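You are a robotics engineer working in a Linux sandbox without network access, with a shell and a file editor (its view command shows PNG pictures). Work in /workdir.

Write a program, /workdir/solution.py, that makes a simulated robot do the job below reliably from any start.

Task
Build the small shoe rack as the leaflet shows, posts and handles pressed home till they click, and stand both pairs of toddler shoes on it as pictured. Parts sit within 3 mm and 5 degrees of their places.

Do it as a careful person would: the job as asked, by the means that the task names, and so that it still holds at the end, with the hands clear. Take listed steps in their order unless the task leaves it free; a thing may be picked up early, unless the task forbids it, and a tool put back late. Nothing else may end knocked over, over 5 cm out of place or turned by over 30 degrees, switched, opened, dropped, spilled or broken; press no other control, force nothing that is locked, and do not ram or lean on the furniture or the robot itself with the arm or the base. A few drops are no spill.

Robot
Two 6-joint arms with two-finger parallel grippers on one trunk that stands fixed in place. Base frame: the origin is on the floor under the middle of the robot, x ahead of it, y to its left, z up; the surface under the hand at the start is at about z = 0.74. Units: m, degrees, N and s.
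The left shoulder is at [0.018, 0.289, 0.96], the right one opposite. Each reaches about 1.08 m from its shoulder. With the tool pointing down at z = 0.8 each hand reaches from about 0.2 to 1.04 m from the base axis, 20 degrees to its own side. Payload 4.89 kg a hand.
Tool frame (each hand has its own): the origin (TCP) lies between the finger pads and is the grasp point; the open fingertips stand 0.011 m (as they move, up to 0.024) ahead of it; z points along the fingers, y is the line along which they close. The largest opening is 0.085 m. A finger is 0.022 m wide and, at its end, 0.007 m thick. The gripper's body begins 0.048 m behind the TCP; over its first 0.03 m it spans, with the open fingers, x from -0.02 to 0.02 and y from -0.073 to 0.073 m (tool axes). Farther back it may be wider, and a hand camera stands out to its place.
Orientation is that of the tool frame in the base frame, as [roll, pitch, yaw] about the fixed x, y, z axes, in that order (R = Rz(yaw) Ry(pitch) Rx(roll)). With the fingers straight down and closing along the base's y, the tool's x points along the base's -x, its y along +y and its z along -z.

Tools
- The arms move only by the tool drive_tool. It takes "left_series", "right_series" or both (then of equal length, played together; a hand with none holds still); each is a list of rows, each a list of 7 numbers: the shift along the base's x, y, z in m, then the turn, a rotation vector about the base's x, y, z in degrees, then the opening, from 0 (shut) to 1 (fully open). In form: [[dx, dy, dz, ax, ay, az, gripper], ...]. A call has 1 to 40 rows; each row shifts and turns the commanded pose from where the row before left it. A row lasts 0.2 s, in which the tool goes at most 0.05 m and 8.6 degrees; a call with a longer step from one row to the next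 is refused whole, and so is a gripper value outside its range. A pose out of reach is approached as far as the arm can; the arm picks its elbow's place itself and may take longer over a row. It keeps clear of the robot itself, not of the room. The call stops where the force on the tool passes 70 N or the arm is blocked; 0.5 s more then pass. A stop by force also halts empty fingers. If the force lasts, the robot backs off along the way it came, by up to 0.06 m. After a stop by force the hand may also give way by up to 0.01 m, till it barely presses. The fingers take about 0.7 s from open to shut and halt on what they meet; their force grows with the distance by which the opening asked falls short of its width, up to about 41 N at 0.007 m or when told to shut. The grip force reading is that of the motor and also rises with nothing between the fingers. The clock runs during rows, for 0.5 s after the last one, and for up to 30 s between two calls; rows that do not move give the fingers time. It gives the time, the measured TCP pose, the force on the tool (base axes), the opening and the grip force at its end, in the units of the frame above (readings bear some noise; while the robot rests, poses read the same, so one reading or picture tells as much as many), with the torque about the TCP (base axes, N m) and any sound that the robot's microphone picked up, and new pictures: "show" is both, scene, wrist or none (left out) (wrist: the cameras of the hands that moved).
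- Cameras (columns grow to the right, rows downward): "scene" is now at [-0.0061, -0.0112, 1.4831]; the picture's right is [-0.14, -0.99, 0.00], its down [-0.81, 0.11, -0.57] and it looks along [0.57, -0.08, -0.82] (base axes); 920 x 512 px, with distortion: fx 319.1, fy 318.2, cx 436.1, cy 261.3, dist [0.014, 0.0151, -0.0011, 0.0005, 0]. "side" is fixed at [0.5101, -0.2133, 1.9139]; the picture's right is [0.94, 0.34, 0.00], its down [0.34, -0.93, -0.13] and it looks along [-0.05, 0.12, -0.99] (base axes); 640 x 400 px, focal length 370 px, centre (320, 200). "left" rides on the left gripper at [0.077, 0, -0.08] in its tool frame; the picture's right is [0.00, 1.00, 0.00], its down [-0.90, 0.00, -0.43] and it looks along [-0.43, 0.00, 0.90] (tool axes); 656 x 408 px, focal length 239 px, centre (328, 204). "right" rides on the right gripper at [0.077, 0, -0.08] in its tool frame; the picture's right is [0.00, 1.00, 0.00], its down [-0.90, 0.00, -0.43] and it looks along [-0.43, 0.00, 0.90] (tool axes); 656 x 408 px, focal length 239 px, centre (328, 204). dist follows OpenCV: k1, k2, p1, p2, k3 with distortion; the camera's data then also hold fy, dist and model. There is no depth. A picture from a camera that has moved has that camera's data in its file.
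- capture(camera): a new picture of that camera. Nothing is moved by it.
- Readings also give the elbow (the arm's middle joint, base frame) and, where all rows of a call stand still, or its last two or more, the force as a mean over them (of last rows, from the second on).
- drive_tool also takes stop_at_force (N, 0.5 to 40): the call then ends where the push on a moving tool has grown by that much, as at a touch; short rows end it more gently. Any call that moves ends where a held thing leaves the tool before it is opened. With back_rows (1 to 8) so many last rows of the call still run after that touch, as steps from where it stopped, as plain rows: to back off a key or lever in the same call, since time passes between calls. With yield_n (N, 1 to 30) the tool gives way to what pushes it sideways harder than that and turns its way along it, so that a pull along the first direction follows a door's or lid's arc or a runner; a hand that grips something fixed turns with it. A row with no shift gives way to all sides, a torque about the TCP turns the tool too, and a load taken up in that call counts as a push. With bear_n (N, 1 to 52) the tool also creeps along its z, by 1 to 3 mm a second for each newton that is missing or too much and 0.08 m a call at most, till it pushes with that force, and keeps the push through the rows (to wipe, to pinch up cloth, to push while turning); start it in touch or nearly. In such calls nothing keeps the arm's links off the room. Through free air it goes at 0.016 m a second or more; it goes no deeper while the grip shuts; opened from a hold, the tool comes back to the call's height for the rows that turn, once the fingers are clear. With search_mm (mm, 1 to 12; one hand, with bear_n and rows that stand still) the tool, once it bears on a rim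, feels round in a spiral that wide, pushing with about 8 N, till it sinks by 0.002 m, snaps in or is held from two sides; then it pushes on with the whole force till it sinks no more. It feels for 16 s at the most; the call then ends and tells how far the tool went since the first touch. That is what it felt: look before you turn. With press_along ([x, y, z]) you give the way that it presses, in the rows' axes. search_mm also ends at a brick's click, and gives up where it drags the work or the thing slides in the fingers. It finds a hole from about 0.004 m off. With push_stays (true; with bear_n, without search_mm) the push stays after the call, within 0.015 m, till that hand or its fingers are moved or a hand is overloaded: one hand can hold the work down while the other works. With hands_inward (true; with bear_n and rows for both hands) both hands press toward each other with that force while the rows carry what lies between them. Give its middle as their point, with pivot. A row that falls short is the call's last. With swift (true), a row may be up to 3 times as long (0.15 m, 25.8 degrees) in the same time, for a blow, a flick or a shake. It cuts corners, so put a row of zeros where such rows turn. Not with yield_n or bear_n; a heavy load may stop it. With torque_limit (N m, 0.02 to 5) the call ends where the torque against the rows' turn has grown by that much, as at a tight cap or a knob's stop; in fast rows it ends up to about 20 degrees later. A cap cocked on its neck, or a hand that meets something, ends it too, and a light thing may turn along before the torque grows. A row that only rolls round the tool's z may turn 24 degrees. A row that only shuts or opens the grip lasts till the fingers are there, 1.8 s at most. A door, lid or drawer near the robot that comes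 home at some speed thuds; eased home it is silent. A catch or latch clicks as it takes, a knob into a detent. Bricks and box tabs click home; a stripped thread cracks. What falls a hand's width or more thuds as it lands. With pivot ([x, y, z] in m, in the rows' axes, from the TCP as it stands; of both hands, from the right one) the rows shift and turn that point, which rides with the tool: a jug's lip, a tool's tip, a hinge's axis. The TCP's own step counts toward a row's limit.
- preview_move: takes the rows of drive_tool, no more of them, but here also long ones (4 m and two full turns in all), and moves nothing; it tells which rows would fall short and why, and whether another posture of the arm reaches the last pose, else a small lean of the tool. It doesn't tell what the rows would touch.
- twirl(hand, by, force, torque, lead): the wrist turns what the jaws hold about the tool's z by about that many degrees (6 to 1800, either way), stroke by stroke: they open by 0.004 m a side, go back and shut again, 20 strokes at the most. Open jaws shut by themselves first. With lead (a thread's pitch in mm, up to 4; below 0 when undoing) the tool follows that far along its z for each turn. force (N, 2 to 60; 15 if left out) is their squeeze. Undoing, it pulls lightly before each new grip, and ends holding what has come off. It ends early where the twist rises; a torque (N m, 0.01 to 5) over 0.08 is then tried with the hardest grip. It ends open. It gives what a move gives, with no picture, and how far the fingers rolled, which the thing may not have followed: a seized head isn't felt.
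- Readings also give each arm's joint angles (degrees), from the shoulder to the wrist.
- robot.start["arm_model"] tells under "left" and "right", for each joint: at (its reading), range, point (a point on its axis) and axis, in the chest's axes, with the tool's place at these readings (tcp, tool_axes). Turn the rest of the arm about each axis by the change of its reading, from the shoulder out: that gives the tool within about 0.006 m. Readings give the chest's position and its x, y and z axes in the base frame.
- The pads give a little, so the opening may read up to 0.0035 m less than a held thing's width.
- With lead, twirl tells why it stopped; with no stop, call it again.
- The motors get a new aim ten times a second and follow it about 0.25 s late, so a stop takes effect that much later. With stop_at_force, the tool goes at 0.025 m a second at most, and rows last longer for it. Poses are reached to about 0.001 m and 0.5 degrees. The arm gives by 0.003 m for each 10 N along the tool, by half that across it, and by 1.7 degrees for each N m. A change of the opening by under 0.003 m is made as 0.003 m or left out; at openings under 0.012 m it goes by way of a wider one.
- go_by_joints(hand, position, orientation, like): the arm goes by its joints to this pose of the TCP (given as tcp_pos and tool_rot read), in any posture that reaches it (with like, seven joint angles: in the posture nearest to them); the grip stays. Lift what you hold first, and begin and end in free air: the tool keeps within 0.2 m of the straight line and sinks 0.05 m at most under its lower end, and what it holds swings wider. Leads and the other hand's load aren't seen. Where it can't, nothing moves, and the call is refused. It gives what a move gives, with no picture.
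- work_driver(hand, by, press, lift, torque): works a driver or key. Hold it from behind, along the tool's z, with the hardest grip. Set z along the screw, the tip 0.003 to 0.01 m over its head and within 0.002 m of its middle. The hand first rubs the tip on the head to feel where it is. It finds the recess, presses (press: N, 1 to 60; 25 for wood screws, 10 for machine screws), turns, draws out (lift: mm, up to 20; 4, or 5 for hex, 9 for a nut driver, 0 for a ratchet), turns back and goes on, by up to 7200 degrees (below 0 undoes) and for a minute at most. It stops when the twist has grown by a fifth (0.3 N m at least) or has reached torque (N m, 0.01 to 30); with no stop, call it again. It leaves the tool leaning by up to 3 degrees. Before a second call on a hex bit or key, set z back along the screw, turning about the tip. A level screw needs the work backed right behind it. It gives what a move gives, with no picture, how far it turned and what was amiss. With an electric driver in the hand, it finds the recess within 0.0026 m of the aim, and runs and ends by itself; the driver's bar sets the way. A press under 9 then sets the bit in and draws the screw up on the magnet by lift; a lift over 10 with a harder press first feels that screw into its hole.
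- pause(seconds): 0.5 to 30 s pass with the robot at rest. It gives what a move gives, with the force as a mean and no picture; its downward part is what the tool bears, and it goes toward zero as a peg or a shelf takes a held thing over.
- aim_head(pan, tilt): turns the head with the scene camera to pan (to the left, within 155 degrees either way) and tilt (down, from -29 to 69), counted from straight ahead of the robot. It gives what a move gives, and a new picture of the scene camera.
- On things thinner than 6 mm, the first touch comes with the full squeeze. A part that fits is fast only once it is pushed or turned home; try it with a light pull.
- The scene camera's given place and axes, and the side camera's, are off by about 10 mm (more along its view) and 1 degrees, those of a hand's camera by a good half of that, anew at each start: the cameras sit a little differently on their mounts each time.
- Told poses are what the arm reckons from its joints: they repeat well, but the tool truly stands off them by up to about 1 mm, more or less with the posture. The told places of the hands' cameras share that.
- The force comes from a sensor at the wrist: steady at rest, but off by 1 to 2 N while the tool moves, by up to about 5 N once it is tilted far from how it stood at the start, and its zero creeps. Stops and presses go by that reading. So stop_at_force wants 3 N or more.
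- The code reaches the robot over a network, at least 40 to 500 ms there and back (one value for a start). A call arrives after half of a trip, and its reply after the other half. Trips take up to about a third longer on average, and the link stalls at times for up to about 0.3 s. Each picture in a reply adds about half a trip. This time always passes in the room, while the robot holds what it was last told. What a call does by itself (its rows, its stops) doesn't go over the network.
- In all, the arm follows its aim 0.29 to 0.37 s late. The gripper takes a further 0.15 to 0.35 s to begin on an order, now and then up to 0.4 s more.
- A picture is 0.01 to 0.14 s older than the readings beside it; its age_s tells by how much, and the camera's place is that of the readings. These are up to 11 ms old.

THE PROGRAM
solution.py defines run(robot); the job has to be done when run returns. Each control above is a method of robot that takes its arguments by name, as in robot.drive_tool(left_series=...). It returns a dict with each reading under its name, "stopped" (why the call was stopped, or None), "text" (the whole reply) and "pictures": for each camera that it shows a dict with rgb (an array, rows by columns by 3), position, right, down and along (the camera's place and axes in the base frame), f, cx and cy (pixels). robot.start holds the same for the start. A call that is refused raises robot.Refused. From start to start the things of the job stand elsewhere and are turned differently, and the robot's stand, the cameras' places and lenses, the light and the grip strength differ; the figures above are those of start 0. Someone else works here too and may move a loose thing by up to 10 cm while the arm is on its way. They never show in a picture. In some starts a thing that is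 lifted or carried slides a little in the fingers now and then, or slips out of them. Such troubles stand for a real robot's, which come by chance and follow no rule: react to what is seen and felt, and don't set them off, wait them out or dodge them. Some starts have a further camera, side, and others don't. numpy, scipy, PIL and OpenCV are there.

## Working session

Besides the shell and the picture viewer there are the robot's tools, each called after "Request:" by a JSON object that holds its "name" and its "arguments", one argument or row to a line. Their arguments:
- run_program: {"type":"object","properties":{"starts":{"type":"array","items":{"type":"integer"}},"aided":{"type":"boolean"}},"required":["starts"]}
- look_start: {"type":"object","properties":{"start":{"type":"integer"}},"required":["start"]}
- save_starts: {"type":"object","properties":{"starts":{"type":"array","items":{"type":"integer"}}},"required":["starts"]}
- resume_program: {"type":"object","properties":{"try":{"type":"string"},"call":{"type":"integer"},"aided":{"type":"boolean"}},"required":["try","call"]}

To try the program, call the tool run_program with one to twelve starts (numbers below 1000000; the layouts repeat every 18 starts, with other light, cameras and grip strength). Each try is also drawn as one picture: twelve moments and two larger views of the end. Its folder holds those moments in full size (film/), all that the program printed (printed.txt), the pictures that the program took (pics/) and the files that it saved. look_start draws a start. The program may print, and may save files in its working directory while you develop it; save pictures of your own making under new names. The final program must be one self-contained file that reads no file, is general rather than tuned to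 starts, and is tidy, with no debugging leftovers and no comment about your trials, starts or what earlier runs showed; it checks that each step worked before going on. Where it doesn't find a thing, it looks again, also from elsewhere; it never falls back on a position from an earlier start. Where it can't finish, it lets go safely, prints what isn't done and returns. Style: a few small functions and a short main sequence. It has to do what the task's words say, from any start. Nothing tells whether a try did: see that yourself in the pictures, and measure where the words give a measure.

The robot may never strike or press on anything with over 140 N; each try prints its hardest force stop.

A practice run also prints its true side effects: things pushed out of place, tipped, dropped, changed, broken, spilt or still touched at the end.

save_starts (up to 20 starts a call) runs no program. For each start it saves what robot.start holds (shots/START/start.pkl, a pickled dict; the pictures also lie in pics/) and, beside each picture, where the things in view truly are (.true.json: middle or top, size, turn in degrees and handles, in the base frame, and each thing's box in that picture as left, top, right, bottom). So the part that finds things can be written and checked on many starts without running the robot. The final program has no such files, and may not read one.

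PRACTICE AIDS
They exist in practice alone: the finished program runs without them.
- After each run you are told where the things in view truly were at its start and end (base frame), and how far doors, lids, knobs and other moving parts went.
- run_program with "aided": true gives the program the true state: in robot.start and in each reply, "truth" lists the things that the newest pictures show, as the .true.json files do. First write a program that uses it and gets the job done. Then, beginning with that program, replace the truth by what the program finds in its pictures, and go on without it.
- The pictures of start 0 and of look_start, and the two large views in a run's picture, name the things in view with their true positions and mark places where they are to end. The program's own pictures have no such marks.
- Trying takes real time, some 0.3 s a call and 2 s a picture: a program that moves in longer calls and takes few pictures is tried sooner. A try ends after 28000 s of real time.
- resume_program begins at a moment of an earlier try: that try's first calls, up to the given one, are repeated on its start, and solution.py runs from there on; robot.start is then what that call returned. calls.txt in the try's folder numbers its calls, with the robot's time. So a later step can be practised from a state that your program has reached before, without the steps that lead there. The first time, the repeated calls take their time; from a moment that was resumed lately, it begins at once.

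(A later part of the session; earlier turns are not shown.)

```bash
cd /workdir && ls && wc -l src/*.py solution.py && cat dev/stress.py && cat dev/log.py | head -120
```

```text
dev
pics
runs
shots
solution.py
src
src_012
start0
v
   252 src/a_shapes.py
   279 src/b_vision.py
    99 src/c_arm.py
   381 src/d_bench.py
   209 src/e_steps.py
  1324 solution.py
  2544 total


# ---- practice stress test: lets parts fall on purpose
_P={'post':.3,'end rail':.7,'rod':.35,'handle':.7}
_pu=pick_up
def pick_up(b,p,m):
    _pu(b,p,m)
    if 'rng' not in _S: _S['rng']=np.random.default_rng(int(abs(b.rack.pose[:3,3]).sum()*1e7)); _S['dropped']=set()
    if id(p) not in _S['dropped']:
        _S['dropped'].add(id(p))
        if _S['rng'].random()<_P.get(p.kind.name,.8): _S['drop']=int(_S['rng'].choice([3,4,4,5,6,7,9,12,15]))
_dr=Arm.drive
def _drv(self,rows,**o):
    k=_S.pop('drop',None)
    if k is None: return _dr(self,rows,**o)
    r=np.c_[rows,np.zeros(len(rows))][:k]; r[-2:,6]=(self.width+.012)/.085
    self.read(self.robot.drive_tool(**{self.name+'_series':r.tolist()})); self.opening=r[-1,6]*.085
    _log('DROP row',k,(self.pose[:3,3]-_S['bench'].origin)*1000); raise Mishap('dropped on purpose')
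Arm.drive=_drv
_ch=choose
def choose(b,k,g):
    try: return _ch(b,k,g)
    except Mishap:
        _S['stuck']=_S.get('stuck',0)+1
        if _S['stuck']>=2: raise Failure('stuck')
        raise
def work_through(bench,todo):
    while todo:
        _S['stuck']=0; k=todo[0][0]
        try: fit(bench,*todo[0]); _log('DONE',k.name)
        except Failure as e:
            _log('FAILED',k.name,e,'view',_S['n'])
            if k in (POST,RAIL): raise
            lost=[p for p in bench.parts if p.kind is k][:1] if k.shoe else []
            for p in lost: bench.parts.remove(p); bench.holders+=[Thing(RING,p.pose)]*(p.pose is not None)
        todo.pop(0)
def check_shoes(b): return []


# ---- development logging only
import pickle as _pk, time as _time, traceback as _tb
_LOG=open('log.txt','w',buffering=1); _S=dict(n=0,calls=0,t=0,truth={},bench=None)
def _log(*a): _LOG.write(f"[{_S['calls']} t{_S['t']:.0f}] "+' '.join(str(x) for x in a)+'\n')
np.set_printoptions(precision=1,suppress=True,linewidth=200)
_read=Arm.read
def _r(self,reply):
    _read(self,reply); _S['t']=reply['time_s']; _S['calls']+=1; self.force=reply[self.name+'_ft_force']
    ex=[l for l in reply['text'].splitlines() if not l.startswith(('left_','right_','chest','head','time_s','stop')) and 'joints allow' not in l]
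    if reply['stopped'] and 'as much as was asked' not in reply['stopped']: ex.append(reply['stopped'][:150])
    if ex: _log('   !',ex)
Arm.read=_r
def _look(self):
    r=self.robot.capture(camera=self.name); _S['calls']+=1; _S['n']+=1; _S['truth']=r.get('truth') or []
    v=View(r['pictures'][self.name],self.camera,Thing(hand_shape(round(1000*self.width)),self.pose)); v.n=_S['n']
    b=_S['bench']
    _pk.dump(dict(pic={**r['pictures'][self.name],'rgb':cv2.imencode('.png',r['pictures'][self.name]['rgb'])[1]},truth=_S['truth'],hand=self.name,pose=self.pose,width=self.width,cam=(self.camera.pose,self.camera.grey),
        rack=b.rack.pose,built=_S.setdefault('built',[]),parts=[(p.kind.name,p.pose) for p in b.parts],shoes=[(p.kind.name,p.pose) for p in b.shoes],holders=[(h.shape is RING,h.pose) for h in b.holders],origin=b.origin,wall=b.wall,area=b.area),open(f"v{_S['n']:03}.pkl",'wb'))
    return v
Arm.look=_look
def _err(t):
    key={'post':'rack post','rod':'shelf rod'}.get(t.kind.name,t.kind.name.replace(' shoe','')) if t.kind else 'bottom tier'
    m=t.middle() if t.kind else apply(t.pose,TIER.middle)
    c=[x for x in _S['truth'] if key in x['name']]
    if not c: return ''
    x=min(c,key=lambda x:norm(m-x['centre'])); return f"err {(m-x['centre'])*1000} {wrap(2*(heading(t.pose)-x['yaw']+(90 if not t.kind or t.kind is RAIL else 0)))/2:.1f} tilt {angle(t.pose[:3,0 if t.kind is POST else 2],UP):.0f}/{x['tilt']}"
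def _wrap(name,after):
    f=globals()[name]
    def g(*a,**k):
        try: r=f(*a,**k)
        except (Mishap,Failure) as e:
            if name in('bring','choose'): _log('MISHAP',e)
            raise
        after(r,*a,**k); return r
    globals()[name]=g
_settle=settle
def settle(v,t,o): _S['score']=_settle(v,t,o); return _S['score']
_wrap('confirm',lambda r,b,v,t: len(v)<3 and _log('  confirm',t.kind.name if t.kind else 'rack',[x.n for x in v],r,f"{_S['score']:.2f}",_err(t)))
_wrap('search',lambda r,b,v,l,rests: _log('  search',l[0].kind.name,len(rests),r and (r.kind.name,(r.middle()-b.origin)*1000,round(heading(r.pose)),round(angle(r.pose[:3,2],UP)))))
def _d(arm,T): c=arm.coordinates(T); return f'l{norm(c[3:6]):.0f}y{c[6]:.0f}'
_wrap('survey',lambda r,*a,**k: _log('  survey',_S['n'],'lost',[p.kind.name for p in _S['bench'].parts if p.pose is None]))
_wrap('bring',lambda *a: 0)
_wrap('choose',lambda r,b,k,g: _log('MOVE',k.name,r[1].arm.name,f'{r[1].cost:.1f}',(r[0].middle()-b.origin)*1000,_d(r[1].arm,r[0].pose@r[1].take),_d(r[1].arm,r[1].goal@r[1].grip),'' if r[1].rest is None else ('via',(r[1].rest[:3,3]-b.origin)*1000)))
_wrap('pick_up',lambda r,b,p,m: _log('  picked',f'w{m.arm.width*1000:.1f}',(inv(m.arm.pose)@p.pose)[:3,3]*1000-inv(m.grip)[:3,3]*1000))
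_sih=see_in_hand
def see_in_hand(b,v,p):
    a=inv(v.hand.pose)@p.pose; m=apply(a,p.shape.middle); _sih(b,v,p); c=inv(v.hand.pose)@p.pose
    _log('  inhand',v.n,(apply(c,p.shape.middle)-m)*1000,turn_of(c@inv(a)),f'{support([v],p,b.others(p)):.2f}',_err(p))
_wrap('lower',lambda r,a,p,g,f: _log('  lower',f,f'gap {r*1000:.1f}',a.force))
_wrap('seat',lambda r,a,p,g: _log('  seat',r,a.heard,a.force))
_wrap('press_home',lambda r,b,p: _log('  press',r))
_wrap('in_place',lambda r,b,p,pl,lim: _log('  in_place',r,min(((inv(b.rack.pose@pl@t)@p.pose)[:3,3]*1000 for t in p.kind.twins),key=norm),min((turn_of(inv(b.rack.pose@pl@t)@p.pose) for t in p.kind.twins),key=norm)))
_wrap('calibrate',lambda r,v,t: _log('calibrated',t.pose[:3,3]*1000,[np.r_[a.camera.pose[:3,3]*1000,turn_of(a.camera.pose)] for a in _S['bench'].arms],support(v,t,[]).round(2),_err(t)))
_wrap('find_wall',lambda r,b,v: _log('wall',round(b.wall-b.origin[1],3)))
_bi=Bench.tick_off
def _b(self,part,place): _bi(self,part,place); part.kind.shoe or _S['built'].append((part.kind.name,place))
Bench.tick_off=_b
_init=Bench.__init__
def _i(self,robot): _init(self,robot); _S['bench']=self; _S['calls']=0
Bench.__init__=_i
_run=run
def run(robot):
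    try: _run(robot)
    except Exception: _log(_tb.format_exc()); raise
    _log('END cpu',round(_time.process_time()))
```

```bash
cd /workdir && cat src/a_shapes.py
```

```text
"""Builds the small shoe rack as its leaflet shows and stands both pairs of shoes on it.

Poses are 4 x 4 matrices in the base frame (m, degrees); shapes are given in mm. A part's own
frame has x along its length, y along the line on which the fingers close, and z up.
"""
from dataclasses import dataclass, replace
from functools import cache
from itertools import permutations, product

import cv2
import numpy as np
from numpy.linalg import inv, norm
from scipy.spatial import ConvexHull, KDTree
from scipy.spatial.transform import Rotation


# ---------------------------------------------------------------- frames

def frame(x=0, y=0, z=0, rx=0, ry=0, rz=0):
    T = np.eye(4)
    if rx or ry or rz:
        T[:3, :3] = Rotation.from_euler('xyz', [rx, ry, rz], degrees=True).as_matrix()
    T[:3, 3] = x, y, z
    return T


def mm(x=0, y=0, z=0, **turns):
    return frame(x / 1000, y / 1000, z / 1000, **turns)


def twist(shift, turn):
    T = frame(*shift)
    T[:3, :3] = Rotation.from_rotvec(turn, degrees=True).as_matrix()
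    return T


def turn_of(T):
    return Rotation.from_matrix(T[:3, :3]).as_rotvec(degrees=True)


def apply(T, points):
    return np.asarray(points) @ T[:3, :3].T + T[:3, 3]


def angle(a, b):
    return np.degrees(np.arctan2(norm(np.cross(a, b)), np.dot(a, b)))


def heading(T):
    return np.degrees(np.arctan2(T[1, 0], T[0, 0]))


def wrap(degrees):
    return (degrees + 180) % 360 - 180


def up(T, height):
    return frame(z=height) @ T


def back(T, distance):
    return T @ frame(z=-distance)


UP = np.array([0, 0, 1.0])
DOWN = frame(ry=180)


# ---------------------------------------------------------------- shapes

class Piece:
    """A convex piece of one colour. A piece without a colour only hides what is behind it."""

    def __init__(self, colour, corners):
        self.colour, self.corners = colour, np.array(corners) / 1000
        hull = ConvexHull(self.corners)
        self.planes = np.unique(hull.equations.round(6), axis=0)
        skin = np.vstack([np.linspace(a, b, int(norm(a - b) / 0.003) + 2)
                          for a, b in self.corners[hull.simplices[:, :2]]])
        self.skin = skin[np.unique((skin / 0.004).round(), axis=0, return_index=True)[1]]

    def moved(self, T):
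        return Piece(self.colour, 1000 * apply(T, self.corners))

    def gap(self, points):
        """How far the nearest of the points stays outside; below 0 if one is inside."""
        return (points @ self.planes[:, :3].T + self.planes[:, 3]).max(1).min(initial=1)


class Shape:
    """Convex pieces. Coloured points within the telling ones are the marks by which it is found."""

    def __init__(self, pieces, telling=None, soft=False):
        self.pieces, self.soft, self.skin = pieces, soft, np.vstack([piece.skin for piece in pieces])
        self.bounds = np.array(list(product(*zip(self.skin.min(0) - 0.001, self.skin.max(0) + 0.001))))
        self.middle = self.bounds.mean(0)
        marks = [(p.colour, point) for p in telling or pieces if p.colour
                 for point in p.skin + np.clip((p.corners.mean(0) - p.skin) / 2, -0.003, 0.003)]
        self.marks = marks[::len(marks) // 70 + 1]


class Thing:
    """A shape at a pose; the pose is None while the thing is lost."""

    def __init__(self, shape, pose=None, kind=None):
        self.shape, self.pose, self.kind = shape, pose, kind

    def skin(self):
        return apply(self.pose, self.shape.skin)

    def middle(self):
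        return apply(self.pose, self.shape.middle)


def box(colour, xs, ys, zs):
    return Piece(colour, list(product(xs, ys, zs)))


def tube(colour, a, b, radius, chamfer=0):
    _, u, v = np.linalg.svd([np.subtract(b, a)])[2]
    turns = np.linspace(0, 2 * np.pi, 24, endpoint=False)[:, None]
    rim = 1.005 * (np.cos(turns) * u + np.sin(turns) * v)
    inward = np.subtract(b, a) * chamfer / norm(np.subtract(b, a))
    return Piece(colour, np.vstack([a + rim * (radius - chamfer), a + inward + rim * radius,
                                    b + rim * (radius - chamfer), b - inward + rim * radius]))


def tier_pieces():
    sockets = [tube('blue', (x, y, 0), (x, y, 34), 13.5) for x in (-60, 60) for y in (-165, 165)]
    beams = [box('blue', (-46.4, 46.4), (y - 12.8, y + 12.8), (9.3, 26.8)) for y in (-165, 165)]
    rods = [tube('white', (x, -156, 18.5), (x, 156, 18.5), 5.5) for x in range(-60, 61, 30)]
    return sockets + beams + rods


def rail_pieces():
    """Two sockets and a rib under a beam; on it six teeth, two pegs and, toward +y, the wall."""
    sockets = [tube('blue', (x, 0, 0), (x, 0, 20), 13) for x in (-60, 60)]
    pegs = [tube('blue', (x, 0, 38), (x, 0, 45.5), 3) for x in (-45, 45)]
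    teeth = [box('blue', np.clip((x - 8.3, x + 8.3), -73.5, 73.5), (-13, 7), (25, 37.5))
             for x in range(-75, 76, 30)]
    return sockets + pegs + teeth + [box('blue', (-46, 46), (-1.5, 1.5), (8, 21)),
                                     box('blue', (-73.5, 73.5), (-13, 13), (20.4, 25.3)),
                                     box('blue', (-73.5, 73.5), (6.7, 13), (25, 38.3))]


def handle_pieces():
    half = [(-61.7, 0, 8), (-61.7, 0, 27), (-59.7, 0, 34.5), (-54.2, 0, 40), (-46.7, 0, 42)]
    bow = half + [(-x, y, z) for x, y, z in half[::-1]]
    return [box('blue', (-73.5, 73.5), (-12.3, 12.3), (0, 8))] + [
        tube('white', a, b, 6) for a, b in zip(bow, bow[1:])]


# Cuts through a left shoe from heel to toe: x; the sole's bottom, top, left and right;
# the upper's left and right at half height; its top's x, z, left and right.
SHOE_CUTS = [(-67.1, 4.8, 16.8, 4.4, -4.2, 5.5, -6.2, -61.3, 52.2, 4.6, -3.9),
             (-61.6, 3.7, 16.1, 13.8, -13.0, 13.7, -12.7, -58.7, 48.8, 12.5, -11.5),
             (-50.4, 2.0, 14.9, 19.0, -18.4, 18.1, -16.9, -47.4, 40.7, 17.3, -16.2),
             (-23.8, 3.3, 16.5, 20.8, -17.4, 19.0, -18.2, -24.1, 39.6, 17.4, -16.8),
             (-5.4, 3.9, 15.2, 23.2, -17.3, 20.4, -15.7, -1.4, 50.1, 12.8, -10.8),
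             (12.6, 2.8, 13.1, 27.1, -22.5, 22.7, -18.7, 14.7, 45.5, 10.4, -9.0),
             (29.2, 2.6, 14.5, 28.9, -27.6, 22.8, -21.6, 30.3, 36.0, 9.5, -10.7),
             (43.7, 3.8, 14.5, 25.6, -27.2, 19.9, -21.8, 48.6, 32.1, 9.3, -8.0),
             (56.6, 5.8, 17.1, 18.0, -22.0, 12.8, -15.8, 60.8, 29.7, 3.0, -4.7),
             (66.7, 7.2, 19.0, 5.9, -8.1, 2.0, -8.9, 57.7, 24.6, 1.0, -6.0)]
SHOE_TONGUE = [(-22, 15, 66), (-24, 19, 38), (8, 18, 28), (30, 9, 32), (28, 8, 35), (0, 10, 53)]
SHOE_STRIPE = [(30, 7, 20), (30, 7, 37), (62, 7, 31), (67, 7, 21)]


def shoe_shape(colour, side):
    sole, upper, collar = [], [], []
    for x, z0, z1, left, right, mid_left, mid_right, top_x, z, top_left, top_right in SHOE_CUTS:
        x1 = x * 0.985
        sole.append([(x, y * side, h) for y in (left, right) for h in (z0, z1)])
        collar.append([(top_x, y * side, h) for y in (top_left, top_right) for h in (z, z + 5)])
        upper.append([(x1, y * side, z1) for y in (left - 1, right + 1)] + collar[-1][::2] + [
            (0.7 * x1 + 0.3 * top_x, y * side, 0.45 * z1 + 0.55 * z) for y in (mid_left, mid_right)])
    pieces = [Piece(tint, a + b) for tint, cuts in (('white', sole), (colour, upper), (None, collar[:4]))
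              for a, b in zip(cuts, cuts[1:])]
    pieces += [Piece(None, [(x, y * s, z) for x, y, z in trim for s in (-1, 1)])
               for trim in ([SHOE_TONGUE, SHOE_STRIPE] if colour == 'pink' else [SHOE_TONGUE])]
    return Shape(pieces, [box(colour, (12, 56), (-20, 20), (16, 26)), box(colour, (-62, 0), (-18, 18), (20, 24)),
                          box('white', (-18, 2), (-10, 10), (52, 58))], soft=True)


@cache
def hand_shape(opening):
    """The gripper in its tool frame, open by so many mm: two pads, their links, body and camera."""
    gap, tip = opening / 2, 24 - 13 * (opening / 85) ** 2.5
    pad = [(x, gap + y, tip + z) for x in (-11, 11) for y, z in ((0, 0), (7, 0), (0, -38), (13, -38))]
    link = [(x, gap + y, tip + z) for x in (-13, 13) for y, z in ((4, -38), (15, -38), (32, -47))]
    link += [(x, y, -90) for x in (-20, 20) for y in (2, 68)]
    return Shape([Piece(None, np.multiply(corners, (1, s, 1))) for corners in (pad, link) for s in (-1, 1)] + [
        box(None, (-20, 20), (-30, 30), (-75, -55)), box(None, (-43, 43), (-43, 43), (-250, -78)),
        box(None, (60, 105), (-25, 25), (-140, -85))])


# ---------------------------------------------------------------- the parts and their places

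@dataclass(eq=False)
class Kind:
    name: str
    shape: Shape
    rests: list            # the ways in which it stands or lies
    twins: list            # the turns that leave it as it was
    grips: list            # tool poses in its frame, each with its width there
    spare: float           # how much wider than that the fingers open
    leans: tuple = ()      # tilts from which it falls upright
    clicks: bool = False   # it is pressed home
    shoe: str = ''         # the colour of its pair


def grips(width, x, y, z, shifts=(0,), pitches=(0,), rolls=(0,), short=0):
    return [(mm(x + shift, y, z, rx=roll) @ frame(ry=pitch) @ mm(z=short, rz=turn) @ DOWN, width / 1000)
            for shift, pitch, roll, turn in product(shifts, pitches, rolls, (0, 180))]


def turns(rx=(0,), ry=(0,), rz=(0,)):
    return [frame(rz=c) @ frame(rx=a, ry=b) for a, b, c in product(rx, ry, rz)]


def shoe_kind(colour, side):
    return Kind(f'{"left" if side > 0 else "right"} {colour} shoe', shoe_shape(colour, side),
                turns(rx=(0, 90, -90)), turns(),
                grips(38, -18, 2 * side, 41, pitches=(0, 12, -12, 25, -25))
                + grips(38, 25, 0, 20, rolls=(90, -90), short=12), 0.022, (25, 30, 36), shoe=colour)


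TIER = Shape(tier_pieces())
RING = Shape([tube(None, (0, 0, 0), (0, 0, 12), 14.5)])
STANDS = Shape([box(None, (x - 8, x + 8), (-21, 21), (0, 9)) for x in (-105, 105)])
LEAFLET = Shape([box(None, (115, 200), (-350, 350), (-10, 200))])
POST = Kind('post', Shape([tube('white', (-62.5, 0, 0), (62.5, 0, 0), 8, 1.3)]),
            turns(ry=(-90, 0)), turns(rx=range(0, 360, 30), rz=(0, 180)),
            grips(16, 55.5, 0, 0, pitches=(90,))[:1] + grips(16, 45, 0, 0, pitches=(45, 30, 60))
            + grips(16, 0, 0, 0, (0, 25, 50)), 0.02, clicks=True)
RAIL = Kind('end rail', Shape(rail_pieces()), turns(rx=(0, 90, -90)), turns(),
            grips(26, 0, 0, 36, (0, 30, -30), (0, 20, -20))
            + grips(30, 0, 0, 23, (15, -15), rolls=(90, -90), short=16), 0.018, (16, 20, 24))
ROD = Kind('rod', Shape([tube('white', (-171, 0, 0), (171, 0, 0), 5.5, 0.8)]),
           turns(), turns(rx=(0, 15, -15, 30, -30), rz=(0, 180)),
           grips(11, 0, 0, 14, (0, 35, -35, 70, -70)), 0.017)
HANDLE = Kind('handle', Shape(handle_pieces()), turns(rx=(0, 102.2)), turns(rz=(0, 180)),
              grips(12, 0, 0, 47, (0, 25, -25), (0, 20, -20)) + grips(12, 0, 0, 42, (0, 25, -25), rolls=(95,)),
              0.015, (20, 25, 30, 36), clicks=True)
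SHOES = [shoe_kind(colour, side) for colour in ('pink', 'teal') for side in (1, -1)]

# The leaflet's steps: each part's pose in the frame of the rack, whose long side runs along y.
PLACES = ([(POST, mm(x, y, 74.5, ry=-90)) for y in (165, -165) for x in (60, -60)]
          + [(RAIL, mm(0, -165, 117, rz=180)), (RAIL, mm(0, 165, 117))]
          + [(ROD, mm(x, 0, 148, rz=90)) for x in (60, 30, 0, -30, -60)]
          + [(HANDLE, mm(0, y, 155.3)) for y in (-165, 165)]
          + [(shoe, mm(1.2, y, 153.5)) for shoe, y in zip(SHOES, (107.7, 41.5, -41.5, -107.7))])
```

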